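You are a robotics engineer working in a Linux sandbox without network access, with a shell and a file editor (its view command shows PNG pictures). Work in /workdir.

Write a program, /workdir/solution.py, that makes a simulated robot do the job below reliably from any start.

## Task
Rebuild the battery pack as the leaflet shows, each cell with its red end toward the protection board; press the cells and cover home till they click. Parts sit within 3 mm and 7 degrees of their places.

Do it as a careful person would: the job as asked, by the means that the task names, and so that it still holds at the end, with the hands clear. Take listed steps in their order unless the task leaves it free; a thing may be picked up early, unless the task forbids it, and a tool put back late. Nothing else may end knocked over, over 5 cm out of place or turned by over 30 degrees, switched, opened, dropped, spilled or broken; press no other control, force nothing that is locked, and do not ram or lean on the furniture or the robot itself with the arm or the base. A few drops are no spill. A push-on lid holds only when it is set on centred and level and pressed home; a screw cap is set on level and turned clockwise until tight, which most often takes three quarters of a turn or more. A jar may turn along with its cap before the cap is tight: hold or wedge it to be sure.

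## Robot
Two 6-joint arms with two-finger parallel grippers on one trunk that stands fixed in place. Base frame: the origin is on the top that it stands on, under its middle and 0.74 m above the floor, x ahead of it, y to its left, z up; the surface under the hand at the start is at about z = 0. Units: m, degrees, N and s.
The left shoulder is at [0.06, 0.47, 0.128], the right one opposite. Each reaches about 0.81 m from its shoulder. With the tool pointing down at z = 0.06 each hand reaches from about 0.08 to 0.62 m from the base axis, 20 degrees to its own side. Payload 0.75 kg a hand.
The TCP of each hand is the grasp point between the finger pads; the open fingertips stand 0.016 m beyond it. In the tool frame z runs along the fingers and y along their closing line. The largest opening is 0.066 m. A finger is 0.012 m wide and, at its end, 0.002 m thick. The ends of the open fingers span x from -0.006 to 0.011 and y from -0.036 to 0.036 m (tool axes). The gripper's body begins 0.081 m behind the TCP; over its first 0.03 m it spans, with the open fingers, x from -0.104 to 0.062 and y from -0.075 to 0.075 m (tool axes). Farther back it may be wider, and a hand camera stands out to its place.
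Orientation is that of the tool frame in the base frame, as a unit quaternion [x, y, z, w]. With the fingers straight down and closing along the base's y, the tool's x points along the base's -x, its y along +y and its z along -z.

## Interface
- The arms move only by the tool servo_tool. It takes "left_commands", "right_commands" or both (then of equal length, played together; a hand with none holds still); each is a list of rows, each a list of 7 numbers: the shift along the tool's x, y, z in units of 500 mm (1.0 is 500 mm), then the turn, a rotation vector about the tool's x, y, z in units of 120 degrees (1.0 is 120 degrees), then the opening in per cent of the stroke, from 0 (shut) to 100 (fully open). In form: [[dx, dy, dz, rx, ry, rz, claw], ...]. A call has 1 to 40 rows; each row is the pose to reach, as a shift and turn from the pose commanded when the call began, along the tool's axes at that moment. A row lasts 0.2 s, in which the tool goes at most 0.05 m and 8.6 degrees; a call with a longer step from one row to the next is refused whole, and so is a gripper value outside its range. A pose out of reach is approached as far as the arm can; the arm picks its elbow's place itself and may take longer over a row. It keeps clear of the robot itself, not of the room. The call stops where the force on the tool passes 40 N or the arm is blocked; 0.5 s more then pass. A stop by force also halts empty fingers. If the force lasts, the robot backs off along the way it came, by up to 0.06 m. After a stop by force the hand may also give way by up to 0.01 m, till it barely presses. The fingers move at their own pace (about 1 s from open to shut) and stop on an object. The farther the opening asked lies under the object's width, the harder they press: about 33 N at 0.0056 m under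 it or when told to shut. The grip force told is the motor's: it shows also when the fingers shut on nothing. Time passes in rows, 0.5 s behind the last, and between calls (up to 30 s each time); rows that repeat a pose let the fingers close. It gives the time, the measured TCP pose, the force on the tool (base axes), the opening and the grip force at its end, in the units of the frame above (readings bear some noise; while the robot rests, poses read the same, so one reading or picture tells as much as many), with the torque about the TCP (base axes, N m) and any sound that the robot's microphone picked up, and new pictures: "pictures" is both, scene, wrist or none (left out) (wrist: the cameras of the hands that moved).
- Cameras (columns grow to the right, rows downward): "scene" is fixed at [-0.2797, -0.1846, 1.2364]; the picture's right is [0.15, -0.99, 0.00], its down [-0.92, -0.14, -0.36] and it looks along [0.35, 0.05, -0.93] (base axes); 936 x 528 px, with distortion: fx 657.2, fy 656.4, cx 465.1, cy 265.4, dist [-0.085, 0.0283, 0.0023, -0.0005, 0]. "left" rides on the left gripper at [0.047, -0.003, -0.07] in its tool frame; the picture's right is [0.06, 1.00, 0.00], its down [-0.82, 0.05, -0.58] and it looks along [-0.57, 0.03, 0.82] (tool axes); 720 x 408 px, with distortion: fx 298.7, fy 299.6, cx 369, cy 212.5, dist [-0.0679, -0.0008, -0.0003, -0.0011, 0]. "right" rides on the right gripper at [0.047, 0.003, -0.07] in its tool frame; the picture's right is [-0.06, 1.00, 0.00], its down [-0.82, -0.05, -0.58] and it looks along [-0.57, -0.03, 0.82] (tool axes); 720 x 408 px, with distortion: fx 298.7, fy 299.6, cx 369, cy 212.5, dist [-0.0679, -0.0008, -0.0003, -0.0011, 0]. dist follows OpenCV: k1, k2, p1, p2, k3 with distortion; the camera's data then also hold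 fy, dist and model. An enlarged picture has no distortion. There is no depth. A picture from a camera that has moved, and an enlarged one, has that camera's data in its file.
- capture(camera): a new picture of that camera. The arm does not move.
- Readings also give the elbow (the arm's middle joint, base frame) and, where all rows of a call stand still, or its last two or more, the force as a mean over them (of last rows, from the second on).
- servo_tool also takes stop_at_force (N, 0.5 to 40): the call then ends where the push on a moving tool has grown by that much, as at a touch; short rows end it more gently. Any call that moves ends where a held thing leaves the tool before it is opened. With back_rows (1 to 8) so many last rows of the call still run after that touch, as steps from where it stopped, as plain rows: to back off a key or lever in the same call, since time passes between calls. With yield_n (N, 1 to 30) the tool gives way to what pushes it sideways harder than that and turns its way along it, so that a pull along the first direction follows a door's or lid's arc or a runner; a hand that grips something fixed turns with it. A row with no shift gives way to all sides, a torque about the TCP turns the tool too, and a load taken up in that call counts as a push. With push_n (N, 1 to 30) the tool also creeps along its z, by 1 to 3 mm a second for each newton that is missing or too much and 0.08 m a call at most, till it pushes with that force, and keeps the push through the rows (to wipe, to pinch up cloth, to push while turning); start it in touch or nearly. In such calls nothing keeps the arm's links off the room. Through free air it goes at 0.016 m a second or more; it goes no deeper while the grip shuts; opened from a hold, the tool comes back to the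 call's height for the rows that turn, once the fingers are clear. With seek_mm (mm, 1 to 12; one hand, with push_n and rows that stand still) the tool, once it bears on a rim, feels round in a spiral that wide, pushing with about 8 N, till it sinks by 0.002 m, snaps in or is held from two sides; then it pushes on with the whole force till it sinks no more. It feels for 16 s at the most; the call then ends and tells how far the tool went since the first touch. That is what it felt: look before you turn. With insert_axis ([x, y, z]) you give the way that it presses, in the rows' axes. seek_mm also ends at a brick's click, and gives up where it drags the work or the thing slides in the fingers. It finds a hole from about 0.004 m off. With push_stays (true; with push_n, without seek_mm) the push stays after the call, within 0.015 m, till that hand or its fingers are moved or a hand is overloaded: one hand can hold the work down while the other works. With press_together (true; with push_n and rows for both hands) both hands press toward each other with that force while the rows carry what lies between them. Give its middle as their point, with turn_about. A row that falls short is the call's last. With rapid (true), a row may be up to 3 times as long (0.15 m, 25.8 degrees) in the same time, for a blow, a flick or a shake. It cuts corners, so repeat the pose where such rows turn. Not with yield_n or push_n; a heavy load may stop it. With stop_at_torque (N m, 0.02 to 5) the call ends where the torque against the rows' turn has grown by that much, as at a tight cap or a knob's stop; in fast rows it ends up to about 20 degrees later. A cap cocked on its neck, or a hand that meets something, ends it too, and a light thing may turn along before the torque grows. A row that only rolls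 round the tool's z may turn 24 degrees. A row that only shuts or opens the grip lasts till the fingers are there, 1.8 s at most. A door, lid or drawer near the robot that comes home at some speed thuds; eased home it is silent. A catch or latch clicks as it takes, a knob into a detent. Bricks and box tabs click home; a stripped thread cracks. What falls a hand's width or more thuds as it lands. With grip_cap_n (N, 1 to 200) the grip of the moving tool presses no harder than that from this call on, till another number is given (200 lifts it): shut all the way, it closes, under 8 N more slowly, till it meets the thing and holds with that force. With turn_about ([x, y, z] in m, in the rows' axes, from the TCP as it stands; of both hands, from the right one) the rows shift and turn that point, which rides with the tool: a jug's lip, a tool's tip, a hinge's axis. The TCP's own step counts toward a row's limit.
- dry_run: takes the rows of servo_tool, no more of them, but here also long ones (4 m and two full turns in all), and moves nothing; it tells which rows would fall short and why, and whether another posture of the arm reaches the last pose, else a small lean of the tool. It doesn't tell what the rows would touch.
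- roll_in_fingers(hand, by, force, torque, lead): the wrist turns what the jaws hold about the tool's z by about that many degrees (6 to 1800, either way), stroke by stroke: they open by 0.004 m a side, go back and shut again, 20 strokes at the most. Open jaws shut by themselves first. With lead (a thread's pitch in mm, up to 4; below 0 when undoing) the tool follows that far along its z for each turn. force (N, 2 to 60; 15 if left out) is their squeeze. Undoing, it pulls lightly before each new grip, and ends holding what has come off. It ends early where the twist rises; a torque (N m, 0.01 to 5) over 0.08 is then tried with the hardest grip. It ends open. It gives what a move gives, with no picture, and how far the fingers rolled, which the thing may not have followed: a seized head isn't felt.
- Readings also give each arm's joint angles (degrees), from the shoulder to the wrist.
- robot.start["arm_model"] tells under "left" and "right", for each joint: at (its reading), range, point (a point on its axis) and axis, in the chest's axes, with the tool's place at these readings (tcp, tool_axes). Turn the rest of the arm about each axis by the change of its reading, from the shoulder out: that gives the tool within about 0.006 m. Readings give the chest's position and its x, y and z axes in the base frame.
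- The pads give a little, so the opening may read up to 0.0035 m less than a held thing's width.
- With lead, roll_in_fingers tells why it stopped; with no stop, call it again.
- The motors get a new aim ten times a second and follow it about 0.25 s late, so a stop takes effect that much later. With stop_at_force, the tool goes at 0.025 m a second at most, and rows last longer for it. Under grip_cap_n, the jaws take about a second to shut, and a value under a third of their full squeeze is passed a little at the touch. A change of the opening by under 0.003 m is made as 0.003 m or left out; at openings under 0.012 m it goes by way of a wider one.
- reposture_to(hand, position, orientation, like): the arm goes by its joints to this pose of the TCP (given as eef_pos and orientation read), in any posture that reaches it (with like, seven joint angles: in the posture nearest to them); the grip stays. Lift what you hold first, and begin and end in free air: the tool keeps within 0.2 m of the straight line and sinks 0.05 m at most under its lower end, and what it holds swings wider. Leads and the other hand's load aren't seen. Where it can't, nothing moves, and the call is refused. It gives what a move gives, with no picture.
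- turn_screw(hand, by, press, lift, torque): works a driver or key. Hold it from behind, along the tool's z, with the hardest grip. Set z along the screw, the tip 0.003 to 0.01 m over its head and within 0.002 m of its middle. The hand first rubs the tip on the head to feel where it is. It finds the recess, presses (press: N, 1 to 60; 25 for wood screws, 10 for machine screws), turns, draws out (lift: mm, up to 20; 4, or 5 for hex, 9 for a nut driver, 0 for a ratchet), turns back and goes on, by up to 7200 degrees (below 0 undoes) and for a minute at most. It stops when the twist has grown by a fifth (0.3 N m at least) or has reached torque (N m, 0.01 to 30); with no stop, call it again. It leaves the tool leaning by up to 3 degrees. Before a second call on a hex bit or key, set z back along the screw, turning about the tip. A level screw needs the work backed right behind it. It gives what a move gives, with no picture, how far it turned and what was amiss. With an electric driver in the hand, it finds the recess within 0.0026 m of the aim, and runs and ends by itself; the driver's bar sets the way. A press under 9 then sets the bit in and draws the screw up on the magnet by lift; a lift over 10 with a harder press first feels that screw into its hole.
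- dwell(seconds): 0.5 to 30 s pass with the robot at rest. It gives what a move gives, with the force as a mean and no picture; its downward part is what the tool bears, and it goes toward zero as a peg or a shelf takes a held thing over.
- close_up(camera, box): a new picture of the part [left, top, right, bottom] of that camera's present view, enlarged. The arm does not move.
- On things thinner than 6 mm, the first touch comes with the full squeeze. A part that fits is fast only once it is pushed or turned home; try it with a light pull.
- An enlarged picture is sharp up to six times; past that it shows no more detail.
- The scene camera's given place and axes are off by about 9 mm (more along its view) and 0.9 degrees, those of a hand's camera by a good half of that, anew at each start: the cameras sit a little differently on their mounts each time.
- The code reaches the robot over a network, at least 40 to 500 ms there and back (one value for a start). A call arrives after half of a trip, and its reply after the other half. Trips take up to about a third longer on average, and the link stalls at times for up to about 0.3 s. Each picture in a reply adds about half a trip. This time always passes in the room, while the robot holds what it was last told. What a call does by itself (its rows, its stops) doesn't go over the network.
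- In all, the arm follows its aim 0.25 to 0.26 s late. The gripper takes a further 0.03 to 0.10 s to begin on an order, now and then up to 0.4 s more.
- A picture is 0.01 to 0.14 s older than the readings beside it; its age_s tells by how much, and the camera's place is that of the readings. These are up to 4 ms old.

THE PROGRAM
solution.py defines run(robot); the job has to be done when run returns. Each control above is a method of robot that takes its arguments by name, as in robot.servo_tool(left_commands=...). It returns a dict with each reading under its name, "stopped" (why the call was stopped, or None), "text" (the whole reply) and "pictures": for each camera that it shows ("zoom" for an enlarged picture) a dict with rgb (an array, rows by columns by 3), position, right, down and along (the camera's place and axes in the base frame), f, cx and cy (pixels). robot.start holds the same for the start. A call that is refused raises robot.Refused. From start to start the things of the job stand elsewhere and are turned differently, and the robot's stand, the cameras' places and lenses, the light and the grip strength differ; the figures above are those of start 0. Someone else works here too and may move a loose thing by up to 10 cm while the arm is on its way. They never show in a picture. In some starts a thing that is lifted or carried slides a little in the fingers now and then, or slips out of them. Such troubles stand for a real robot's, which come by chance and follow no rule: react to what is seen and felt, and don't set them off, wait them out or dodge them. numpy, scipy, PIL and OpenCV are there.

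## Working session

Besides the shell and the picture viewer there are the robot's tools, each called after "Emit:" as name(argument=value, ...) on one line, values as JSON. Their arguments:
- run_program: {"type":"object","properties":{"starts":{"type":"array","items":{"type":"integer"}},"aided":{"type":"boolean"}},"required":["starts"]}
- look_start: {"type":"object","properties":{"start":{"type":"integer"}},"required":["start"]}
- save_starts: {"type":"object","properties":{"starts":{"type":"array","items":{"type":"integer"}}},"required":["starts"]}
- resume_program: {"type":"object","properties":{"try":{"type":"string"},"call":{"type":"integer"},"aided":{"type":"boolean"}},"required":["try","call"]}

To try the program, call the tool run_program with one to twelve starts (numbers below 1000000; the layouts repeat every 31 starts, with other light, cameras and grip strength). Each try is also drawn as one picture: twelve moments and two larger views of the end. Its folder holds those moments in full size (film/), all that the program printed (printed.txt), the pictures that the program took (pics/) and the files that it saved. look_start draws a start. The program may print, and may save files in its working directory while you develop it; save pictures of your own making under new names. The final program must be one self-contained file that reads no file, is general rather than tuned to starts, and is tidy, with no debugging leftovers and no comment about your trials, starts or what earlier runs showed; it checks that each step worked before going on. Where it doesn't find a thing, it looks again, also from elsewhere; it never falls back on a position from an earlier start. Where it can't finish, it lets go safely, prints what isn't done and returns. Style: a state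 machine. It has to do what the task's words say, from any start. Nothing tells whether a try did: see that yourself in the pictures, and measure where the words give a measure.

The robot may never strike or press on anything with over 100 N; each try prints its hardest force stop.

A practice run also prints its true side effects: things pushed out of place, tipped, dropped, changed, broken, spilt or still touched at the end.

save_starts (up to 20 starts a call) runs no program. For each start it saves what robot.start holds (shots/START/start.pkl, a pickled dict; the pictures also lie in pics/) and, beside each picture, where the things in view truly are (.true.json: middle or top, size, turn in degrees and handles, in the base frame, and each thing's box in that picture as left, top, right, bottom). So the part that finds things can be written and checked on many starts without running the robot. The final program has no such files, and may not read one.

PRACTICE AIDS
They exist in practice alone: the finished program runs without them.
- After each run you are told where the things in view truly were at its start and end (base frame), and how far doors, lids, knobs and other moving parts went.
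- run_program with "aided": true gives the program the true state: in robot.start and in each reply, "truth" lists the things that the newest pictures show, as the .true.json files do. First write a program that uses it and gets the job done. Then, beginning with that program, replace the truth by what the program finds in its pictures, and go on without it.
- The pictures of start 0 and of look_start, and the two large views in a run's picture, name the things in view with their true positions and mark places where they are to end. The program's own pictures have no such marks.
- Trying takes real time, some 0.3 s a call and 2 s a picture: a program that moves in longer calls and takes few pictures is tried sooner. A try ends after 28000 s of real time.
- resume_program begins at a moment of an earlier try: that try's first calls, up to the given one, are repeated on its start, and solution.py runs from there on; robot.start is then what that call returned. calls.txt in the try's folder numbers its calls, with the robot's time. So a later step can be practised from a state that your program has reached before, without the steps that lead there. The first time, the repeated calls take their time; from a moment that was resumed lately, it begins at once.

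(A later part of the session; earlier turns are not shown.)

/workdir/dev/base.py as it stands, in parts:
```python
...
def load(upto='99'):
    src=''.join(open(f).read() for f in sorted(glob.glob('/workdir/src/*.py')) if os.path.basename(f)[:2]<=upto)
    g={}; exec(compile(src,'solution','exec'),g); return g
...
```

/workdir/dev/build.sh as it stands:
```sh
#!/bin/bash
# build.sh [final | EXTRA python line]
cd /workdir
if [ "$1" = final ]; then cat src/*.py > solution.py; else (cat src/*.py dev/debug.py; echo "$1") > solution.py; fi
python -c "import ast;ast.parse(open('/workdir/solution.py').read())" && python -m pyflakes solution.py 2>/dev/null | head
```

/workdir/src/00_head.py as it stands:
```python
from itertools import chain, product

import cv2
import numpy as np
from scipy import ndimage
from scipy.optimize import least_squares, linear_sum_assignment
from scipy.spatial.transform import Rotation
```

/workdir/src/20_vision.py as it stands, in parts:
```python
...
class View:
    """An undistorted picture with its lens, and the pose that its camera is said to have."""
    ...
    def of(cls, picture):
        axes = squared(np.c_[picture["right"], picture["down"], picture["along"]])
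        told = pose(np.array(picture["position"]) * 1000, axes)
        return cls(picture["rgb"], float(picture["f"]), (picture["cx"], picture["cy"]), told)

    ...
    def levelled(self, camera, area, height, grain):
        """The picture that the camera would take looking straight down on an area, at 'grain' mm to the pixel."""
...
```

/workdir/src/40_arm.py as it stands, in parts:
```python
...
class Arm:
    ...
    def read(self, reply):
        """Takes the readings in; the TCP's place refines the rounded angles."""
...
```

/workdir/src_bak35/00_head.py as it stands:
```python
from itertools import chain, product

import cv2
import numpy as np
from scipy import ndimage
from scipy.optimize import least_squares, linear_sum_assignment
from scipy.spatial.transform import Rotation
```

```bash
cd /workdir/dev && ./build.sh && cp -r ../src ../src_bak43 && df -h /workdir | tail -1; cat lg.sh; cat trans.py
```

```text
/dev/vda        252G  6.0G   76G   8% /
#!/bin/bash
# lg.sh RUN START : filtered log
grep -v "glide True\|settle True\|lead_for \|pic \|width" /workdir/runs/$(printf %03d $1)_start$2/log.txt
import glob,re,sys
USUAL={('approach','grasp'),('grasp','carry'),('carry','lay'),('lay','press'),('lay','check'),('press','choose'),('check','choose')}
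for f in sorted(glob.glob('/workdir/runs/%s_*/log.txt'%sys.argv[1])):
    kind=None; lines=open(f).read().split('\n'); out=[]
    for i,l in enumerate(lines):
        m=re.match(r'   plan (protection|cell|cover)',l)
        if m: kind=m.group(1)[:3]
        if l.startswith('> '):
            st=l.split()[1]
            nxt=next((x.split()[1] for x in lines[i+1:] if x.startswith('> ')),None)
            if st in('lay','grasp','press','carry','check','approach') and (st,nxt) not in USUAL: out.append(f'{kind}:{st[:5]}>{nxt[:5]}@{l.split()[3]}')
    F=[max(abs(float(x)) for x in re.findall(r'-?\d+\.\d*',l[l.rfind('['):])) for l in lines if l.startswith('   ! call') and l.rstrip().endswith(']')]
    print(f.split('/')[-2],'F%.0f'%max(F,default=0),*out)
```

Emit:
run_program(starts=[530022,530023,530024,530025,530026,530027,530028,530029,530030,530031,530032,530033])

```text
start 530022: the program ran to its end; ended at 551 s after 338 calls; force stops 0; side effects: none; picture: runs/044_start530022/film.png
truly, at the start (base frame, m): green protection board middle [0.102, -0.186, 0.01], turned -78.0 degrees; green cell middle [0.097, 0.216, 0.016], turned 52.0 degrees; green cell middle [0.049, 0.14, 0.009], turned -94.0 degrees; green cell middle [0.068, 0.068, 0.015], turned 12.0 degrees; green cell middle [0.102, -0.114, 0.015], turned 81.0 degrees; green cell middle [0.216, 0.241, 0.014], turned 86.0 degrees; green cell middle [0.283, 0.264, 0.014], turned 175.0 degrees; battery cover middle [0.271, 0.03, 0.014], turned -90.0 degrees; battery leaflet middle [0.428, 0.05, 0.133], turned -90.0 degrees; battery shell middle [0.183, 0.05, 0.019], turned -90.0 degrees; beige kit board middle [0.183, 0.05, 0.006], turned -90.0 degrees; yellow cloth middle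 [0.296, 0.447, 0.023], its own corners [[0.317, 0.335, 0.005], [0.327, 0.449, 0.005], [0.217, 0.522, 0.005], [0.351, 0.414, 0.005]], 21% lying open; grey tray middle [0.288, 0.425, 0.02], turned -90.0 degrees
truly, at the end (base frame, m): green protection board middle [0.184, -0.054, 0.028], turned -90.0 degrees; green cell middle [0.198, 0.063, 0.026], turned -90.0 degrees; green cell middle [0.198, -0.006, 0.026], turned -90.0 degrees; battery cover middle [0.183, 0.05, 0.029], turned -90.0 degrees; yellow cloth middle [0.296, 0.447, 0.023], its own corners [[0.317, 0.335, 0.005], [0.327, 0.449, 0.005], [0.217, 0.522, 0.005], [0.351, 0.414, 0.005]], 21% lying open; grey tray middle [0.288, 0.425, 0.02], turned -90.0 degrees
The pack is assembled.
be su ca ca se ch ch ch pr ch pr ch pr ch pr ch pr ch pr ch in ch ta pr ch fi  33 pics 338 calls

start 530023: the program ran to its end; ended at 594 s after 338 calls; force stops 0; side effects: none; picture: runs/044_start530023/film.png
truly, at the start (base frame, m): green protection board middle [0.227, -0.291, 0.01], turned -57.0 degrees; green cell middle [0.129, 0.02, 0.009], turned -81.0 degrees; green cell middle [0.201, 0.0, 0.015], turned 90.0 degrees; green cell middle [0.202, -0.102, 0.014], turned -141.0 degrees; green cell middle [0.2, -0.181, 0.015], turned 72.0 degrees; green cell middle [0.275, 0.145, 0.016], turned 25.0 degrees; green cell middle [0.358, 0.13, 0.015], turned -90.0 degrees; battery cover middle [0.371, -0.07, 0.014], turned -90.0 degrees; battery shell middle [0.283, -0.05, 0.019], turned -90.0 degrees; beige kit board middle [0.283, -0.05, 0.006], turned -90.0 degrees; battery leaflet middle [0.52, -0.078, 0.133], turned -91.0 degrees; grey tray middle [0.388, 0.325, 0.02],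 turned -90.0 degrees; yellow cloth middle [0.396, 0.347, 0.023], its own corners [[0.417, 0.235, 0.005], [0.427, 0.349, 0.005], [0.317, 0.422, 0.005], [0.451, 0.314, 0.005]], 21% lying open
truly, at the end (base frame, m): green protection board middle [0.284, -0.153, 0.028], turned -90.0 degrees; green cell middle [0.298, -0.106, 0.026], turned -90.0 degrees; green cell middle [0.268, -0.037, 0.026], turned -91.0 degrees; green cell middle [0.298, 0.032, 0.026], turned -90.0 degrees; battery cover middle [0.283, -0.05, 0.029], turned -90.0 degrees; yellow cloth middle [0.396, 0.347, 0.023], its own corners [[0.417, 0.235, 0.005], [0.427, 0.349, 0.005], [0.317, 0.422, 0.005], [0.451, 0.314, 0.005]], 21% lying open; grey tray middle [0.388, 0.325, 0.02], turned -90.0 degrees
The pack is assembled.
be su ca ca se ch ch ch pr ch pr ch pr ch pr ch pr ch pr ch in ch ta ba pr ch fi  36 pics 338 calls

start 530024: the program ran to its end; ended at 741 s after 381 calls; force stops 0; side effects: none; picture: runs/044_start530024/film.png
truly, at the start (base frame, m): green protection board middle [0.293, -0.085, 0.021], turned -90.0 degrees; green cell middle [0.186, 0.195, 0.014], turned 0.0 degrees; green cell middle [0.165, 0.137, 0.014], turned -112.0 degrees; green cell middle [0.201, 0.05, 0.015], turned -90.0 degrees; green cell middle [0.201, -0.05, 0.015], turned 90.0 degrees; green cell middle [0.283, 0.28, 0.015], turned 90.0 degrees; green cell middle [0.36, 0.301, 0.017], turned 32.0 degrees; battery cover middle [0.371, 0.08, 0.014], turned -90.0 degrees; battery shell middle [0.283, 0.1, 0.019], turned -90.0 degrees; beige kit board middle [0.283, 0.1, 0.006], turned -90.0 degrees; battery leaflet middle [0.519, 0.093, 0.133], turned -90.0 degrees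; grey tray middle [0.388, 0.475, 0.02], turned -90.0 degrees; yellow cloth middle [0.396, 0.496, 0.023], its own corners [[0.417, 0.385, 0.005], [0.427, 0.499, 0.005], [0.317, 0.572, 0.005], [0.451, 0.464, 0.005]], 21% lying open
truly, at the end (base frame, m): green protection board middle [0.284, -0.004, 0.028], turned -90.0 degrees; green cell middle [0.298, 0.182, 0.026], turned -90.0 degrees; green cell middle [0.269, 0.182, 0.026], turned -90.0 degrees; battery cover middle [0.284, 0.1, 0.029], turned -90.0 degrees; yellow cloth middle [0.396, 0.496, 0.023], its own corners [[0.417, 0.385, 0.005], [0.427, 0.499, 0.005], [0.317, 0.572, 0.005], [0.451, 0.464, 0.005]], 21% lying open; grey tray middle [0.388, 0.475, 0.02], turned -90.0 degrees; battery shell middle [0.284, 0.1, 0.019], turned -90.0 degrees
The pack is assembled.
be su ca ca se ch ch ch re su se ch re su se ch pr ch pr ch pr ch pr ch lo ch pr ch pr ch in ch ta pr ch fi  40 pics 381 calls

start 530025: the program ran to its end; ended at 690 s after 386 calls; force stops 0; side effects: none; picture: runs/044_start530025/film.png
truly, at the start (base frame, m): green protection board middle [0.138, -0.126, 0.013], turned -81.0 degrees; green cell middle [0.151, 0.25, 0.015], turned -90.0 degrees; green cell middle [0.087, 0.038, 0.012], turned -20.0 degrees; green cell middle [0.13, 0.007, 0.014], turned 179.0 degrees; green cell middle [0.145, -0.049, 0.014], turned 27.0 degrees; green cell middle [0.233, 0.28, 0.015], turned 90.0 degrees; green cell middle [0.311, 0.287, 0.014], turned 31.0 degrees; battery cover middle [0.321, 0.08, 0.014], turned -90.0 degrees; battery leaflet middle [0.473, 0.09, 0.133], turned -90.0 degrees; battery shell middle [0.233, 0.1, 0.019], turned -90.0 degrees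; beige kit board middle [0.233, 0.1, 0.006], turned -90.0 degrees; grey tray middle [0.338, 0.475, 0.02], turned -90.0 degrees; yellow cloth middle [0.346, 0.496, 0.023], its own corners [[0.367, 0.385, 0.005], [0.377, 0.499, 0.005], [0.267, 0.572, 0.005], [0.401, 0.464, 0.005]], 21% lying open
truly, at the end (base frame, m): green protection board middle [0.233, -0.003, 0.028], turned -90.0 degrees; green cell middle [0.248, 0.182, 0.026], turned -90.0 degrees; green cell middle [0.248, 0.113, 0.026], turned -90.0 degrees; green cell middle [0.248, 0.044, 0.026], turned -90.0 degrees; battery cover middle [0.233, 0.1, 0.029], turned -90.0 degrees; yellow cloth middle [0.346, 0.496, 0.023], its own corners [[0.367, 0.385, 0.005], [0.377, 0.499, 0.005], [0.267, 0.572, 0.005], [0.401, 0.464, 0.005]], 21% lying open; grey tray middle [0.338, 0.475, 0.02], turned -90.0 degrees; battery shell middle [0.233, 0.1, 0.019], turned -90.0 degrees
The pack is assembled.
be su ca ca se ch ch ch re su se ch pr ch pr ch pr ch pr ch pr ch pr ch in ch ch ch ta ba pr ch fi  40 pics 386 calls

start 530026: the program ran to its end; ended at 674 s after 345 calls; force stops 0; side effects: none; picture: runs/044_start530026/film.png
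truly, at the start (base frame, m): green protection board middle [0.113, -0.137, 0.013], turned 173.0 degrees; green cell middle [0.151, 0.25, 0.015], turned -90.0 degrees; green cell middle [0.073, 0.161, 0.009], turned -67.0 degrees; green cell middle [0.128, 0.051, 0.014], turned -148.0 degrees; green cell middle [0.129, -0.025, 0.014], turned 113.0 degrees; green cell middle [0.233, 0.28, 0.015], turned 90.0 degrees; green cell middle [0.308, 0.28, 0.015], turned -90.0 degrees; battery cover middle [0.321, 0.08, 0.014], turned -90.0 degrees; yellow cloth middle [0.346, 0.496, 0.023], its own corners [[0.367, 0.385, 0.005], [0.377, 0.499, 0.005], [0.267, 0.572, 0.005], [0.401, 0.464, 0.005]], 21% lying open; grey tray middle [0.338, 0.475, 0.02], turned -90.0 degrees; battery shell middle [0.233, 0.1, 0.019], turned -90.0 degrees; battery leaflet middle [0.479, 0.081, 0.133], turned -87.0 degrees; beige kit board middle [0.233, 0.1, 0.006], turned -90.0 degrees
truly, at the end (base frame, m): green protection board middle [0.233, -0.004, 0.028], turned 90.0 degrees; green cell middle [0.248, 0.044, 0.026], turned -90.0 degrees; green cell middle [0.218, 0.113, 0.026], turned -89.0 degrees; green cell middle [0.218, 0.044, 0.026], turned -89.0 degrees; green cell middle [0.248, 0.113, 0.026], turned -90.0 degrees; green cell middle [0.248, 0.182, 0.026], turned -90.0 degrees; battery cover middle [0.233, 0.1, 0.029], turned -90.0 degrees; yellow cloth middle [0.346, 0.496, 0.023], its own corners [[0.367, 0.385, 0.005], [0.377, 0.499, 0.005], [0.267, 0.572, 0.005], [0.401, 0.464, 0.005]], 21% lying open; grey tray middle [0.338, 0.475, 0.02], turned -90.0 degrees; battery shell middle [0.233, 0.1, 0.019], turned -90.0 degrees
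The pack is assembled.
be su ca ca se ch ch ch pr ch pr ch pr ch re su se ch pr ch pr ch pr ch in ch ta pr ch fi  34 pics 345 calls

start 530027: the program ran to its end; ended at 669 s after 337 calls; force stops 0; side effects: none; picture: runs/044_start530027/film.png
truly, at the start (base frame, m): green protection board middle [0.253, -0.246, 0.01], turned -105.0 degrees; green cell middle [0.151, 0.15, 0.015], turned -90.0 degrees; green cell middle [0.122, 0.057, 0.014], turned -42.0 degrees; green cell middle [0.126, -0.057, 0.014], turned 169.0 degrees; green cell middle [0.151, -0.15, 0.015], turned 90.0 degrees; green cell middle [0.233, 0.18, 0.015], turned 90.0 degrees; green cell middle [0.333, 0.185, 0.014], turned -168.0 degrees; battery cover middle [0.321, -0.02, 0.014], turned -90.0 degrees; battery leaflet middle [0.476, -0.074, 0.133], turned -89.0 degrees; battery shell middle [0.233, 0.0, 0.019], turned -90.0 degrees; beige kit board middle [0.233, 0.0, 0.006], turned -90.0 degrees; grey tray middle [0.338, 0.375, 0.02], turned -90.0 degrees; yellow cloth middle [0.346, 0.397, 0.023], its own corners [[0.367, 0.285, 0.005], [0.377, 0.399, 0.005], [0.267, 0.472, 0.005], [0.401, 0.364, 0.005]], 21% lying open
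truly, at the end (base frame, m): green protection board middle [0.232, -0.103, 0.028], turned -90.0 degrees; green cell middle [0.248, 0.013, 0.026], turned -90.0 degrees; green cell middle [0.218, 0.082, 0.026], turned -90.0 degrees; battery cover middle [0.233, 0.0, 0.029], turned -90.0 degrees; yellow cloth middle [0.346, 0.397, 0.023], its own corners [[0.367, 0.285, 0.005], [0.377, 0.399, 0.005], [0.267, 0.472, 0.005], [0.401, 0.364, 0.005]], 21% lying open; grey tray middle [0.338, 0.375, 0.02], turned -90.0 degrees
The pack is assembled.
be su ca ca se ch ch ch pr ch pr ch pr ch pr ch pr ch pr ch in ch ta pr ch fi  35 pics 337 calls

start 530028: the program ran to its end; ended at 641 s after 328 calls; force stops 0; side effects: none; picture: runs/044_start530028/film.png
truly, at the start (base frame, m): green protection board middle [0.203, -0.2, 0.01], turned 95.0 degrees; green cell middle [0.201, 0.2, 0.015], turned -90.0 degrees; green cell middle [0.118, 0.05, 0.009], turned 144.0 degrees; green cell middle [0.201, 0.0, 0.015], turned -90.0 degrees; green cell middle [0.201, -0.1, 0.015], turned 90.0 degrees; green cell middle [0.226, 0.22, 0.014], turned -64.0 degrees; green cell middle [0.355, 0.223, 0.014], turned -2.0 degrees; battery cover middle [0.371, 0.03, 0.014], turned -90.0 degrees; battery shell middle [0.283, 0.05, 0.019], turned -90.0 degrees; beige kit board middle [0.283, 0.05, 0.006], turned -90.0 degrees; battery leaflet middle [0.525, 0.034, 0.133], turned -93.0 degrees; grey tray middle [0.388, 0.425, 0.02], turned -90.0 degrees; yellow cloth middle [0.396, 0.447, 0.023], its own corners [[0.417, 0.335, 0.005], [0.427, 0.449, 0.005], [0.317, 0.522, 0.005], [0.451, 0.414, 0.005]], 21% lying open
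truly, at the end (base frame, m): green protection board middle [0.283, -0.054, 0.028], turned 90.0 degrees; green cell middle [0.268, 0.132, 0.026], turned -90.0 degrees; green cell middle [0.298, 0.132, 0.026], turned -90.0 degrees; green cell middle [0.298, -0.006, 0.026], turned -90.0 degrees; green cell middle [0.268, -0.006, 0.026], turned -90.0 degrees; green cell middle [0.298, 0.063, 0.026], turned -90.0 degrees; battery cover middle [0.283, 0.05, 0.029], turned -90.0 degrees; yellow cloth middle [0.396, 0.447, 0.023], its own corners [[0.417, 0.335, 0.005], [0.427, 0.449, 0.005], [0.317, 0.522, 0.005], [0.451, 0.414, 0.005]], 21% lying open; grey tray middle [0.388, 0.425, 0.02], turned -90.0 degrees
The pack is assembled.
be su ca ca se ch ch ch pr ch pr ch pr ch pr ch pr ch pr ch in ch ta ba pr ch fi  35 pics 328 calls

start 530029: the program ran to its end; ended at 661 s after 344 calls; force stops 0; side effects: none; picture: runs/044_start530029/film.png
truly, at the start (base frame, m): green protection board middle [0.151, -0.269, 0.015], turned 57.0 degrees; green cell middle [0.132, 0.091, 0.014], turned -167.0 degrees; green cell middle [0.12, 0.014, 0.014], turned -18.0 degrees; green cell middle [0.117, -0.091, 0.014], turned -121.0 degrees; green cell middle [0.151, -0.2, 0.015], turned 90.0 degrees; green cell middle [0.233, 0.13, 0.015], turned 90.0 degrees; green cell middle [0.308, 0.13, 0.015], turned -90.0 degrees; battery cover middle [0.336, -0.182, 0.013], turned 89.0 degrees; battery leaflet middle [0.478, -0.05, 0.133], turned -90.0 degrees; battery shell middle [0.233, -0.05, 0.019], turned -90.0 degrees; beige kit board middle [0.233, -0.05, 0.006], turned -90.0 degrees; grey tray middle [0.338, 0.325, 0.02], turned -90.0 degrees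; yellow cloth middle [0.346, 0.347, 0.023], its own corners [[0.367, 0.235, 0.005], [0.377, 0.349, 0.005], [0.267, 0.422, 0.005], [0.401, 0.314, 0.005]], 21% lying open
truly, at the end (base frame, m): green protection board middle [0.233, -0.153, 0.028], turned 90.0 degrees; green cell middle [0.248, -0.037, 0.026], turned -90.0 degrees; green cell middle [0.248, 0.032, 0.026], turned -90.0 degrees; battery cover middle [0.233, -0.05, 0.029], turned -90.0 degrees; yellow cloth middle [0.346, 0.347, 0.023], its own corners [[0.367, 0.235, 0.005], [0.377, 0.349, 0.005], [0.267, 0.422, 0.005], [0.401, 0.314, 0.005]], 21% lying open; grey tray middle [0.338, 0.325, 0.02], turned -90.0 degrees
The pack is assembled.
be su ca ca se ch ch ch pr ch pr ch pr ch pr ch pr ch pr ch in ch ta ba pr ch fi  34 pics 344 calls

start 530030: the program ran to its end; ended at 600 s after 352 calls; force stops 0; side effects: none; picture: runs/044_start530030/film.png
truly, at the start (base frame, m): green protection board middle [0.235, -0.238, 0.01], turned 68.0 degrees; green cell middle [0.149, 0.09, 0.012], turned 117.0 degrees; green cell middle [0.191, -0.008, 0.014], turned 1.0 degrees; green cell middle [0.201, -0.05, 0.015], turned -90.0 degrees; green cell middle [0.087, -0.044, 0.009], turned 41.0 degrees; green cell middle [0.283, 0.18, 0.015], turned 90.0 degrees; green cell middle [0.381, 0.176, 0.014], turned -167.0 degrees; battery cover middle [0.371, -0.02, 0.014], turned -90.0 degrees; battery shell middle [0.283, 0.0, 0.019], turned -90.0 degrees; beige kit board middle [0.283, 0.0, 0.006], turned -90.0 degrees; battery leaflet middle [0.528, 0.0, 0.133], turned -90.0 degrees; grey tray middle [0.388, 0.375, 0.02], turned -90.0 degrees; yellow cloth middle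 [0.396, 0.397, 0.023], its own corners [[0.417, 0.285, 0.005], [0.427, 0.399, 0.005], [0.317, 0.472, 0.005], [0.451, 0.364, 0.005]], 21% lying open
truly, at the end (base frame, m): green protection board middle [0.284, -0.103, 0.028], turned 90.0 degrees; green cell middle [0.298, 0.013, 0.026], turned -90.0 degrees; green cell middle [0.298, 0.082, 0.026], turned -90.0 degrees; green cell middle [0.268, 0.082, 0.026], turned -89.0 degrees; battery cover middle [0.283, 0.0, 0.029], turned -90.0 degrees; yellow cloth middle [0.396, 0.397, 0.023], its own corners [[0.417, 0.285, 0.005], [0.427, 0.399, 0.005], [0.317, 0.472, 0.005], [0.451, 0.364, 0.005]], 21% lying open; grey tray middle [0.388, 0.375, 0.02], turned -90.0 degrees
The pack is assembled.
be su ca ca se ch ch ch pr ch pr ch re su se ch pr ch pr ch pr ch pr ch in ch ch ch ta ba pr ch fi  37 pics 352 calls

start 530031: the program ran to its end; ended at 649 s after 356 calls; force stops 0; side effects: none; picture: runs/044_start530031/film.png
truly, at the start (base frame, m): green protection board middle [0.346, -0.164, 0.015], turned -62.0 degrees; green cell middle [0.251, 0.2, 0.015], turned -90.0 degrees; green cell middle [0.231, 0.097, 0.014], turned -17.0 degrees; green cell middle [0.123, 0.02, 0.009], turned -90.0 degrees; green cell middle [0.316, -0.227, 0.009], turned -145.0 degrees; green cell middle [0.333, 0.23, 0.015], turned 90.0 degrees; green cell middle [0.408, 0.23, 0.015], turned -90.0 degrees; battery cover middle [0.421, 0.03, 0.014], turned -90.0 degrees; battery shell middle [0.333, 0.05, 0.019], turned -90.0 degrees; beige kit board middle [0.333, 0.05, 0.006], turned -90.0 degrees; battery leaflet middle [0.576, 0.055, 0.133], turned -88.0 degrees; grey tray middle [0.438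, 0.425, 0.02], turned -90.0 degrees; yellow cloth middle [0.446, 0.446, 0.023], its own corners [[0.467, 0.335, 0.005], [0.477, 0.449, 0.005], [0.367, 0.522, 0.005], [0.501, 0.414, 0.005]], 21% lying open
truly, at the end (base frame, m): green protection board middle [0.333, -0.054, 0.028], turned -89.0 degrees; green cell middle [0.348, 0.132, 0.026], turned -90.0 degrees; green cell middle [0.318, 0.063, 0.026], turned -90.0 degrees; green cell middle [0.348, -0.006, 0.026], turned -90.0 degrees; green cell middle [0.318, 0.132, 0.026], turned -90.0 degrees; green cell middle [0.348, 0.063, 0.026], turned -90.0 degrees; battery cover middle [0.333, 0.05, 0.029], turned -90.0 degrees; yellow cloth middle [0.446, 0.446, 0.023], its own corners [[0.467, 0.335, 0.005], [0.477, 0.449, 0.005], [0.367, 0.522, 0.005], [0.501, 0.414, 0.005]], 21% lying open; grey tray middle [0.438, 0.425, 0.02], turned -90.0 degrees
The pack is assembled.
be su ca ca se ch ch ch pr ch pr ch pr ch pr ch pr ch pr ch in ch ta lo su se ch ta pr ch fi  38 pics 356 calls

start 530032: the program ran to its end; ended at 579 s after 361 calls; force stops 0; side effects: none; picture: runs/044_start530032/film.png
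truly, at the start (base frame, m): green protection board middle [0.161, -0.269, 0.015], turned 109.0 degrees; green cell middle [0.065, 0.091, 0.009], turned 121.0 degrees; green cell middle [0.154, 0.0, 0.014], turned 141.0 degrees; green cell middle [0.151, -0.1, 0.015], turned -90.0 degrees; green cell middle [0.018, -0.139, 0.009], turned -124.0 degrees; green cell middle [0.233, 0.13, 0.015], turned 90.0 degrees; green cell middle [0.308, 0.13, 0.015], turned -90.0 degrees; battery cover middle [0.321, -0.07, 0.014], turned -90.0 degrees; battery shell middle [0.233, -0.05, 0.019], turned -90.0 degrees; beige kit board middle [0.233, -0.05, 0.006], turned -90.0 degrees; battery leaflet middle [0.48, -0.084, 0.133], turned -89.0 degrees; grey tray middle [0.338, 0.325, 0.02], turned -90.0 degrees; yellow cloth middle [0.346, 0.346, 0.023], its own corners [[0.367, 0.235, 0.005], [0.377, 0.349, 0.005], [0.267, 0.422, 0.005], [0.401, 0.314, 0.005]], 21% lying open
truly, at the end (base frame, m): green protection board middle [0.234, -0.153, 0.028], turned 90.0 degrees; green cell middle [0.248, -0.106, 0.026], turned -90.0 degrees; green cell middle [0.218, -0.106, 0.026], turned -90.0 degrees; green cell middle [0.248, -0.037, 0.026], turned -90.0 degrees; green cell middle [0.248, 0.032, 0.026], turned -90.0 degrees; battery cover middle [0.233, -0.05, 0.029], turned -90.0 degrees; yellow cloth middle [0.346, 0.346, 0.023], its own corners [[0.367, 0.235, 0.005], [0.377, 0.349, 0.005], [0.267, 0.422, 0.005], [0.401, 0.314, 0.005]], 21% lying open; grey tray middle [0.338, 0.325, 0.02], turned -90.0 degrees
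The pack is assembled.
be su ca ca se ch ba ch ch pr ch pr ch pr ch pr ch pr ch pr ch in ch ta re su se ch ta ba pr ch fi  39 pics 361 calls

start 530033: the program ran to its end; ended at 568 s after 311 calls; force stops 0; side effects: none; picture: runs/044_start530033/film.png
truly, at the start (base frame, m): green protection board middle [0.202, -0.189, 0.01], turned 102.0 degrees; green cell middle [0.183, 0.138, 0.014], turned -5.0 degrees; green cell middle [0.19, 0.092, 0.014], turned -157.0 degrees; green cell middle [0.201, 0.0, 0.015], turned -90.0 degrees; green cell middle [0.203, -0.132, 0.016], turned -48.0 degrees; green cell middle [0.262, 0.237, 0.014], turned -21.0 degrees; green cell middle [0.358, 0.23, 0.015], turned -90.0 degrees; battery cover middle [0.371, 0.03, 0.014], turned -90.0 degrees; battery shell middle [0.283, 0.05, 0.019], turned -90.0 degrees; beige kit board middle [0.283, 0.05, 0.006], turned -90.0 degrees; battery leaflet middle [0.525, 0.056, 0.133], turned -92.0 degrees; grey tray middle [0.388, 0.425, 0.02], turned -90.0 degrees; yellow cloth middle [0.396, 0.446, 0.023], its own corners [[0.417, 0.335, 0.005], [0.427, 0.449, 0.005], [0.317, 0.522, 0.005], [0.451, 0.414, 0.005]], 21% lying open
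truly, at the end (base frame, m): green protection board middle [0.284, -0.054, 0.028], turned 90.0 degrees; green cell middle [0.268, 0.132, 0.026], turned -90.0 degrees; green cell middle [0.268, 0.063, 0.026], turned -90.0 degrees; green cell middle [0.298, 0.132, 0.026], turned -90.0 degrees; green cell middle [0.268, -0.006, 0.026], turned -89.0 degrees; green cell middle [0.298, -0.006, 0.026], turned -90.0 degrees; green cell middle [0.298, 0.063, 0.026], turned -90.0 degrees; battery cover middle [0.283, 0.05, 0.029], turned -90.0 degrees; yellow cloth middle [0.396, 0.446, 0.023], its own corners [[0.417, 0.335, 0.005], [0.427, 0.449, 0.005], [0.317, 0.522, 0.005], [0.451, 0.414, 0.005]], 21% lying open; grey tray middle [0.388, 0.425, 0.02], turned -90.0 degrees
The pack is assembled.
be su ca ca se ch lo su se ch ch ch pr ch pr ch pr ch pr ch pr ch pr ch in ch ta pr ch fi  36 pics 311 calls
```

```bash
cd /workdir/dev && python trans.py 044
```

```text
044_start530022 F26
044_start530023 F26 cov:lay>back_@306
044_start530024 F26 cel:carry>recov@82 cel:carry>recov@100 cel:appro>look_@247
044_start530025 F27 cel:carry>recov@99 cov:lay>back_@348
044_start530026 F24 cel:carry>recov@194
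044_start530027 F24
044_start530028 F25 cov:lay>back_@283
044_start530029 F27 cov:lay>back_@305
044_start530030 F26 cel:carry>recov@149 cov:lay>back_@317
044_start530031 F22 cov:appro>look_@303
044_start530032 F23 pro:lay>back_@52 cov:carry>recov@287 cov:lay>back_@316
044_start530033 F26 pro:appro>look_@40
```

View /workdir/runs/044_start530024/film.png

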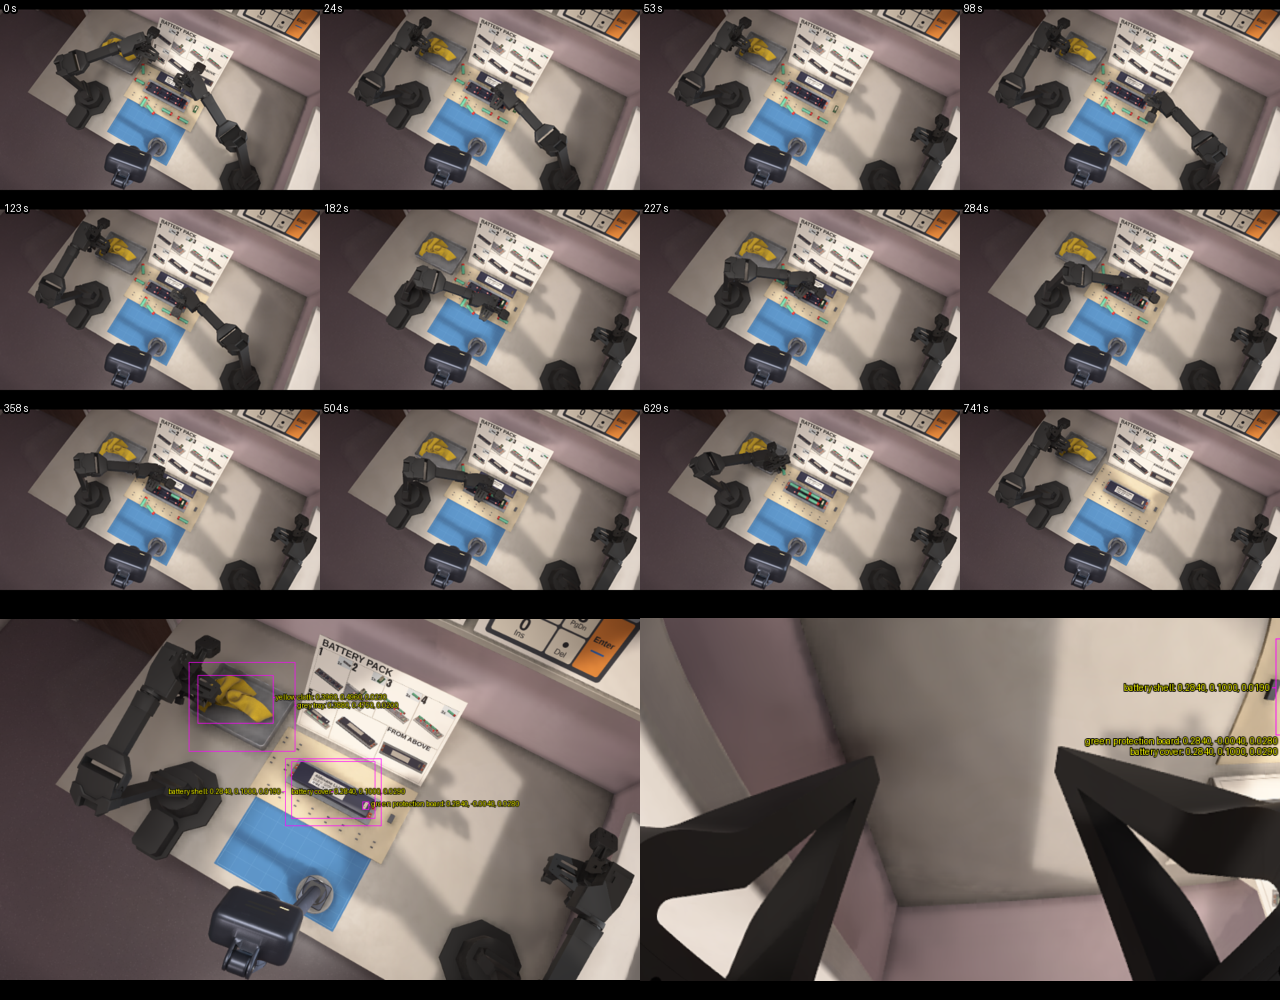

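```bash
cd /workdir/runs; for s in 530023 530025 530028 530029 530030 530032; do echo == $s; awk '/^> take_aim/{f=1} f' 044_start$s/log.txt | grep -v "pic \|lead_for" | awk '/^> press/{exit} {print}' | cut -c1-200 | tail -32; done
```

```text
== 530023
> grasp call 298
      glide True (19.9 88.7 32.0|t0) [-0.6  0.7  1. ] [1.4 0.8 2.2]
      settle True [ 0.3 -0.3 -0.7] 0.15
      glide True (20.1 88.6 11.7|t1) [-0.4  0.8  0.7] [1.1 1.8 2.4]
      settle True [-0.4  0.8  0.7] 0.19
      grip True 0 56.40 (20.4 88.6 11.3|t1)
      glide True (22.8 88.4 63.9|t1) [ 2.1 -0.6 -4.4] [ 0.  -0.1 -4.1]
   width 56.40 held (2.9 0.0 22.3|y-180.0 p-0.1 r0.0)
> carry call 303
   refine_held (2.7 -0.1 23.6|y-180.0 p0.2 r-0.2) 1.00/795(e1.00/58)
> lay call 306
      glide True (-1.1 -0.2 51.2|t0) [-1.3 -0.4  2.4] [-0.6  0.9  1.9]
      settle True [ 0.1 -0.4 -0.3] 0.13
      glide True (0.5 0.5 41.7|t0) [0.3 0.2 0.9] [-0.6  1.5  2.2]
      settle True [0.3 0.2 0.9] 0.16
      glide True (0.1 1.0 34.7|t0) [-0.   0.8 -1.1] [0.8 1.1 3. ]
      settle False [-0.   0.8 -1.1] 0.26
      glide True (-1.0 0.6 33.3|t1) [-1.1  0.4  9.5] [ 0.5 -2.3 16.5]
> back_off call 311
      glide True (0.4 -1.4 46.9|t1) [  1.5  -2.  -11.4] [ 1.2  0.6 -2.8]
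> carry call 312
   refine_held (2.7 -0.2 23.4|y-180.0 p-0.0 r0.4) 1.00/796(e1.00/58)
> lay call 315
      glide True (-2.1 1.4 51.2|t1) [-2.3  1.1  2.7] [1.1 1.9 1.8]
      settle True [-0.3  0.1  0.1] 0.07
      glide True (-0.5 0.6 42.4|t1) [-0.7  0.3  1.9] [ 1.3 -0.4  2.8]
      settle True [-0.4 -0.3  0.2] 0.31
      glide True (1.2 -0.9 35.1|t0) [ 1.  -1.1 -0.5] [ 0.8 -0.9  1.9]
      settle True [ 0.2 -0.1 -0.7] 0.20
      glide True (-0.2 0.4 27.7|t0) [-0.3  0.2  4.1] [0.1 0.4 9.6]
      grip True 65.00 64.40 (-1.0 0.7 24.3|t1)
      glide True (-0.2 0.9 52.4|t0) [ 0.8  0.2 -1.9] [ 1.4  0.3 -2.5]
== 530025
> grasp call 340
      glide True (19.1 90.2 32.1|t0) [-0.3  1.1  1.1] [-0.2 -1.   2.3]
      settle True [-0.2  0.2 -0.2] 0.25
      glide True (19.5 89.7 11.9|t0) [0.  0.7 0.9] [ 0.9 -1.3  1.9]
      settle True [0.  0.7 0.9] 0.37
      grip True 0 56.60 (19.4 89.6 11.5|t0)
      glide True (18.5 88.3 63.3|t1) [-0.8 -1.4 -5.2] [ 1.  -0.4 -4.5]
   width 56.60 held (2.9 0.0 22.5|y179.8 p0.2 r0.2)
> carry call 345
   refine_held (2.6 0.1 23.3|y180.0 p0.1 r0.1) 1.00/801(e1.00/55)
> lay call 348
      glide True (-0.3 0.5 50.5|t0) [-0.6 -0.   2.1] [ 1.1 -1.   2.1]
      settle False [ 0.3  1.1 -0.3] 0.28
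      glide True (0.4 1.2 40.8|t0) [0.1 0.6 0.4] [ 1.2 -0.1  2.2]
      settle True [0.1 0.6 0.4] 0.34
      glide True (0.7 0.6 35.3|t0) [ 0.3  0.  -0.1] [ 0.6 -0.2  1.6]
      settle True [ 0.3  0.  -0.1] 0.15
      glide True (1.2 0.6 30.4|t0) [ 0.9 -0.   7. ] [-0.9  2.8 15.6]
> back_off call 354
      glide True (-0.5 -0.1 46.4|t0) [-1.6 -0.7 -9. ] [ 0.1  0.1 -3.7]
> carry call 355
   refine_held (2.6 0.0 26.0|y180.0 p0.3 r0.4) 1.00/791(e1.00/54)
> lay call 358
      glide True (1.4 0.8 52.3|t1) [1.  0.2 1.1] [ 1.2 -0.6  1.8]
      settle True [ 0.3 -0.2 -0.3] 0.45
      glide True (-0.1 0.1 43.8|t0) [-0.4 -0.5  0.6] [0.4 0.6 1.6]
      settle False [-0.4 -0.5  0.6] 0.23
      glide True (1.2 0.6 38.2|t0) [0.9 0.  0. ] [ 0.7 -0.7  1.4]
      settle False [-0.5 -1.   0. ] 0.08
      glide True (0.9 0.3 30.9|t1) [ 0.6 -0.3  4.7] [0.6 1.1 7.5]
      grip True 65.00 65.50 (1.2 0.9 27.3|t1)
      glide True (0.8 0.4 56.7|t0) [-0.4 -0.5 -0.7] [ 0.2  0.4 -4.2]
== 530028
> grasp call 272
      glide True (19.0 89.5 32.6|t0) [-0.1  1.2  1.6] [-1.2  1.4  2.2]
      settle False [ 0.2  0.1 -1.6] 0.27
      glide True (20.0 89.1 13.8|t1) [0.9 0.7 2.8] [ 1.9 -1.4  2.3]
      settle False [ 0.2  0.9 -2.1] 0.38
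      grip True 0 56.30 (18.9 88.3 9.8|t0)
      glide True (18.6 87.5 63.6|t1) [-0.5 -0.8 -3.2] [ 0.1  1.1 -3.7]
   width 56.30 held (3.2 0.0 20.8|y-0.1 p-0.4 r0.0)
> carry call 280
   refine_held (2.3 0.1 20.7|y-0.2 p-0.1 r0.4) 0.97/777(e1.00/98)
> lay call 283
      glide True (0.4 0.9 47.3|t1) [-0.3  0.6  1.6] [ 0.8 -1.   1.5]
      settle False [-0.4 -0.1 -1.3] 0.09
      glide True (1.1 -0.4 38.8|t1) [ 0.4 -0.8  1.1] [ 0.9 -1.4  2.2]
      settle False [-0.3 -0.6 -1.1] 0.38
      glide True (-0.6 0.5 32.6|t1) [-1.3  0.1 -0.1] [-1.2  1.3  1.5]
      settle False [ 0.1  1.6 -0.3] 0.54
      glide True (0.8 2.1 31.5|t1) [ 0.1  1.7 10.8] [ 2.3  4.  18.2]
> back_off call 295
      glide True (2.7 -2.5 44.9|t0) [  1.9  -4.6 -11.6] [ 0.5  0.8 -3.4]
> carry call 296
   refine_held (2.2 0.2 20.6|y-0.2 p-0.0 r0.5) 0.97/780(e1.00/99)
> lay call 299
      glide True (2.2 1.9 47.9|t1) [1.5 1.6 2.3] [ 0.4 -2.2  1.9]
      settle False [0.3 1.7 0. ] 0.20
      glide True (1.6 1.2 39.1|t1) [0.9 0.8 1.5] [ 1.2 -0.9  2. ]
      settle False [0.8 1.5 0.4] 0.51
      glide True (0.1 0.8 33.2|t1) [-0.7  0.4  0.6] [0.3 0.  1.6]
      settle True [ 0.3 -0.2  0.4] 0.49
      glide True (0.7 0.8 26.8|t1) [-0.   0.3  6.2] [-1.2  1.1 10.3]
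      grip True 65.00 65.30 (-0.4 -0.0 26.9|t1)
      glide True (2.1 0.3 50.4|t1) [ 2.6  0.4 -6.5] [-0.9  0.3 -3.1]
== 530029
> grasp call 296
      glide True (131.6 104.0 30.9|t5) [-0.5 -0.  -0. ] [-5.3 -4.8 -1. ]
      settle True [-0.5 -0.  -0. ] 0.37
      glide True (131.2 105.0 12.6|t5) [-0.8  2.   1.7] [0.9 2.  2.6]
      settle True [-0.1  0.  -0.2] 0.12
      grip True 0 56.50 (132.1 102.7 10.4|t5)
      glide True (133.1 103.2 64.1|t6) [ 0.4 -3.2 -3.2] [-0.4 -0.1 -4.7]
   width 56.50 held (2.9 -0.0 21.4|y179.9 p0.1 r0.1)
> carry call 301
   refine_held (2.3 -0.2 23.0|y180.0 p-0.1 r0.7) 1.00/794(e0.98/55)
> lay call 305
      glide True (-1.8 1.5 48.7|t1) [-1.   1.2  0.9] [0.1 0.8 1.8]
      settle True [-0.7  0.1 -0.4] 0.32
      glide True (-0.3 -0.6 40.3|t1) [ 0.5 -1.   0.4] [ 0.5 -0.1  2. ]
      settle False [ 1.3 -0.5 -2.1] 0.36
      glide True (0.2 -0.7 34.1|t1) [ 1.  -1.  -0.8] [-0.2 -1.   1.7]
      settle True [-0.3  0.1  0.2] 0.18
      glide True (-3.5 0.3 29.7|t1) [-2.7  0.   6.8] [-0.4  2.  11.3]
> back_off call 315
      glide True (-0.9 1.0 45.1|t1) [ 2.6  0.6 -9.5] [ 0.6 -0.8 -4.3]
> carry call 316
   refine_held (1.9 -0.2 22.9|y-180.0 p-2.5 r0.7) 1.00/788(e0.96/57)
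> lay call 319
      glide True (-3.5 -1.1 49.1|t3) [-2.6 -1.5  1.3] [ 2.   8.2 -1. ]
      settle True [-0.1  0.1  0.9] 0.35
      glide True (-1.5 1.0 42.3|t3) [-0.5  0.7  2.5] [0.7 1.3 2.3]
      settle False [-0.8  0.4  1.7] 0.19
      glide True (-2.2 -0.5 35.4|t3) [-1.3 -0.8  0.6] [-0.3  0.5  2.4]
      settle False [-0.4 -0.1 -1.2] 0.20
      glide True (-0.8 0.5 27.2|t3) [0.2 0.2 4.4] [-1.8  1.  11.9]
      grip True 65.00 65.50 (-1.6 0.6 27.2|t3)
      glide True (1.4 1.6 51.6|t2) [ 3.   1.  -5.6] [ 0.3 -0.5 -4. ]
== 530030
> grasp call 306
      glide True (19.7 88.3 33.5|t0) [-0.2  0.5  2.5] [0.7 1.9 2. ]
      settle False [ 0.3  0.8 -0.9] 0.41
      glide True (18.1 88.4 14.7|t1) [-1.8  0.6  3.7] [1.2 0.8 2. ]
      settle True [ 0.5  0.1 -0.2] 0.26
      grip True 0 56.40 (20.5 87.9 10.7|t0)
      glide True (22.4 86.4 60.5|t1) [ 1.7 -1.7 -7.3] [ 0.2  0.4 -3.5]
   width 56.40 held (3.6 -0.0 21.7|y-179.8 p-0.1 r-0.0)
> carry call 314
   refine_held (3.5 -0.0 22.0|y-179.7 p-0.0 r-0.3) 1.00/794(e1.00/56)
> lay call 317
      glide True (-0.0 -1.2 51.8|t1) [-0.9 -1.1  4.5] [-0.6  0.4  2.5]
      settle True [-0.4  0.2 -0.6] 0.21
      glide True (0.3 1.8 42.8|t1) [-0.5  2.   3.5] [1.5 1.2 1.6]
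      settle True [ 0.2  0.  -0. ] 0.57
      glide True (0.7 -1.3 33.8|t1) [-0.1 -1.1 -0.5] [ 0.1 -0.5  0.9]
      settle False [ 0.5  0.1 -1.5] 0.61
      glide True (-0.4 0.7 32.5|t1) [-1.2  1.  10.2] [-0.2 -0.5 14.1]
> back_off call 329
      glide True (1.5 0.5 44.6|t1) [  1.9  -0.2 -12.9] [ 0.2 -0.8 -4.1]
> carry call 330
   refine_held (3.4 -0.0 22.0|y-179.8 p-0.2 r-0.2) 1.00/794(e1.00/55)
> lay call 333
      glide True (-2.4 0.6 53.1|t1) [-3.3  0.7  5.8] [0.1 0.3 1.5]
      settle False [ 0.4  0.8 -0.3] 0.18
      glide True (1.0 0.3 40.0|t1) [0.1 0.5 0.7] [0.6 0.  2.7]
      settle True [0.1 0.5 0.7] 0.19
      glide True (1.1 -0.8 33.9|t1) [ 0.3 -0.6 -0.4] [1.1 1.  1.7]
      settle True [ 0.3 -0.6 -0.4] 0.11
      glide True (0.7 -0.0 26.8|t1) [-0.1  0.3  4.6] [-2.1 -0.8  7. ]
      grip True 65.00 65.40 (1.1 -0.2 22.4|t1)
      glide True (2.6 -2.1 48.4|t1) [ 1.5 -1.8 -4. ] [ 0.   0.3 -2.8]
== 530032
> grasp call 305
      glide True (202.6 -47.5 29.4|t1) [ 1.6  0.6 -1.6] [0.1 1.5 2.7]
      settle True [ 0.3  0.  -0.4] 0.96
      glide True (200.0 -47.8 11.0|t2) [-0.7  0.3  0. ] [ 1.  -0.2  2.1]
      settle True [-0.7  0.3  0. ] 0.73
      grip True 0 56.50 (200.2 -48.0 10.8|t2)
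      glide True (202.4 -49.9 67.1|t1) [ 1.  -1.7 -0.7] [-0.6  0.6 -4.2]
   width 56.50 held (2.8 -0.0 21.8|y-179.3 p0.2 r0.0)
> carry call 313
   refine_held (2.7 0.1 21.9|y-179.4 p0.1 r-0.2) 0.99/796(e0.88/57)
> lay call 316
      glide True (-1.5 0.1 46.9|t0) [-0.9  0.7 -0.4] [0.9 0.5 0.8]
      settle False [-1.7 -0.1  1.8] 0.39
      glide True (-2.2 -0.4 42.9|t1) [-1.6  0.2  3.6] [1.4 0.2 1.8]
      settle True [ 0.1 -0.4  0.8] 0.21
      glide True (-1.7 -0.6 34.1|t0) [-1.  -0.1 -0.2] [1.4 1.2 2.6]
      settle True [ 0.5 -0.1 -0.2] 0.31
      glide True (-3.1 -0.4 29.0|t1) [-2.3  0.1  6.8] [-0.5  0.   9.5]
> back_off call 328
      glide True (0.4 -1.1 44.4|t0) [ 3.4 -0.7 -9.6] [-0.6 -0.5 -3.8]
> carry call 329
   refine_held (2.2 0.1 21.8|y-179.5 p-2.6 r-0.2) 0.98/792(e0.72/60)
> lay call 332
      glide True (-3.6 -1.0 50.6|t3) [-2.9 -0.3  3.4] [ 2.8  6.6 -1. ]
      settle True [ 0.2 -0.4 -0.1] 0.31
      glide True (-1.0 -0.2 42.2|t3) [-0.1  0.4  3. ] [0.3 1.2 2. ]
      settle False [-0.5  0.7 -0.1] 0.44
      glide True (-1.7 -1.6 35.2|t3) [-0.8 -1.1  0.9] [ 0.3 -0.3  1.7]
      settle False [0.2 1.  1.6] 0.53
      glide True (-0.9 -0.7 27.2|t3) [-0.  -0.2  4.9] [1.1 0.2 7.2]
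      grip True 65.00 64.60 (-1.0 -1.4 24.1|t3)
      glide True (0.8 -1.8 50.9|t3) [ 1.8 -0.4 -3.2] [ 0.2  0.1 -3.2]
```

```bash
cd /workdir/dev; cat > w1.py <<'E'
import pickle,glob,cv2,numpy as np,re,sys
sys.path.insert(0,'..')
exec(open('../src/00_head.py').read()+open('../src/10_geom.py').read()+open('../src/15_shapes.py').read()+open('../src/20_vision.py').read())
# board close-ups from the check after laying, with true end heading
ims=[]
for s,t in ((530022,-90),(530026,90),(530027,-90),(530028,90),(530023,-90),(530029,90)):
    L=pickle.load(open(f'../runs/044_start{s}/log.pkl','rb'))
    e=[x for x in L if x['name']=='check'][0]
    p=dict(e['pic']); p['rgb']=cv2.imdecode(p['rgb'],1)
    v=View.of(p); cam=e['tool']@e['mount']
    f=v.levelled(cam,((79,129),(-32,32)),20,0.15)
    im=np.ascontiguousarray(f.rgb.astype(np.uint8)[:426,:333,::-1]); cv2.putText(im,f'{s} {t}',(5,20),0,0.6,(0,255,255),2)
    ims.append(im)
cv2.imwrite('a.png',np.vstack([np.hstack(ims[:3]),np.hstack(ims[3:])]))
E
python w1.py
```

```text
(no output)
```

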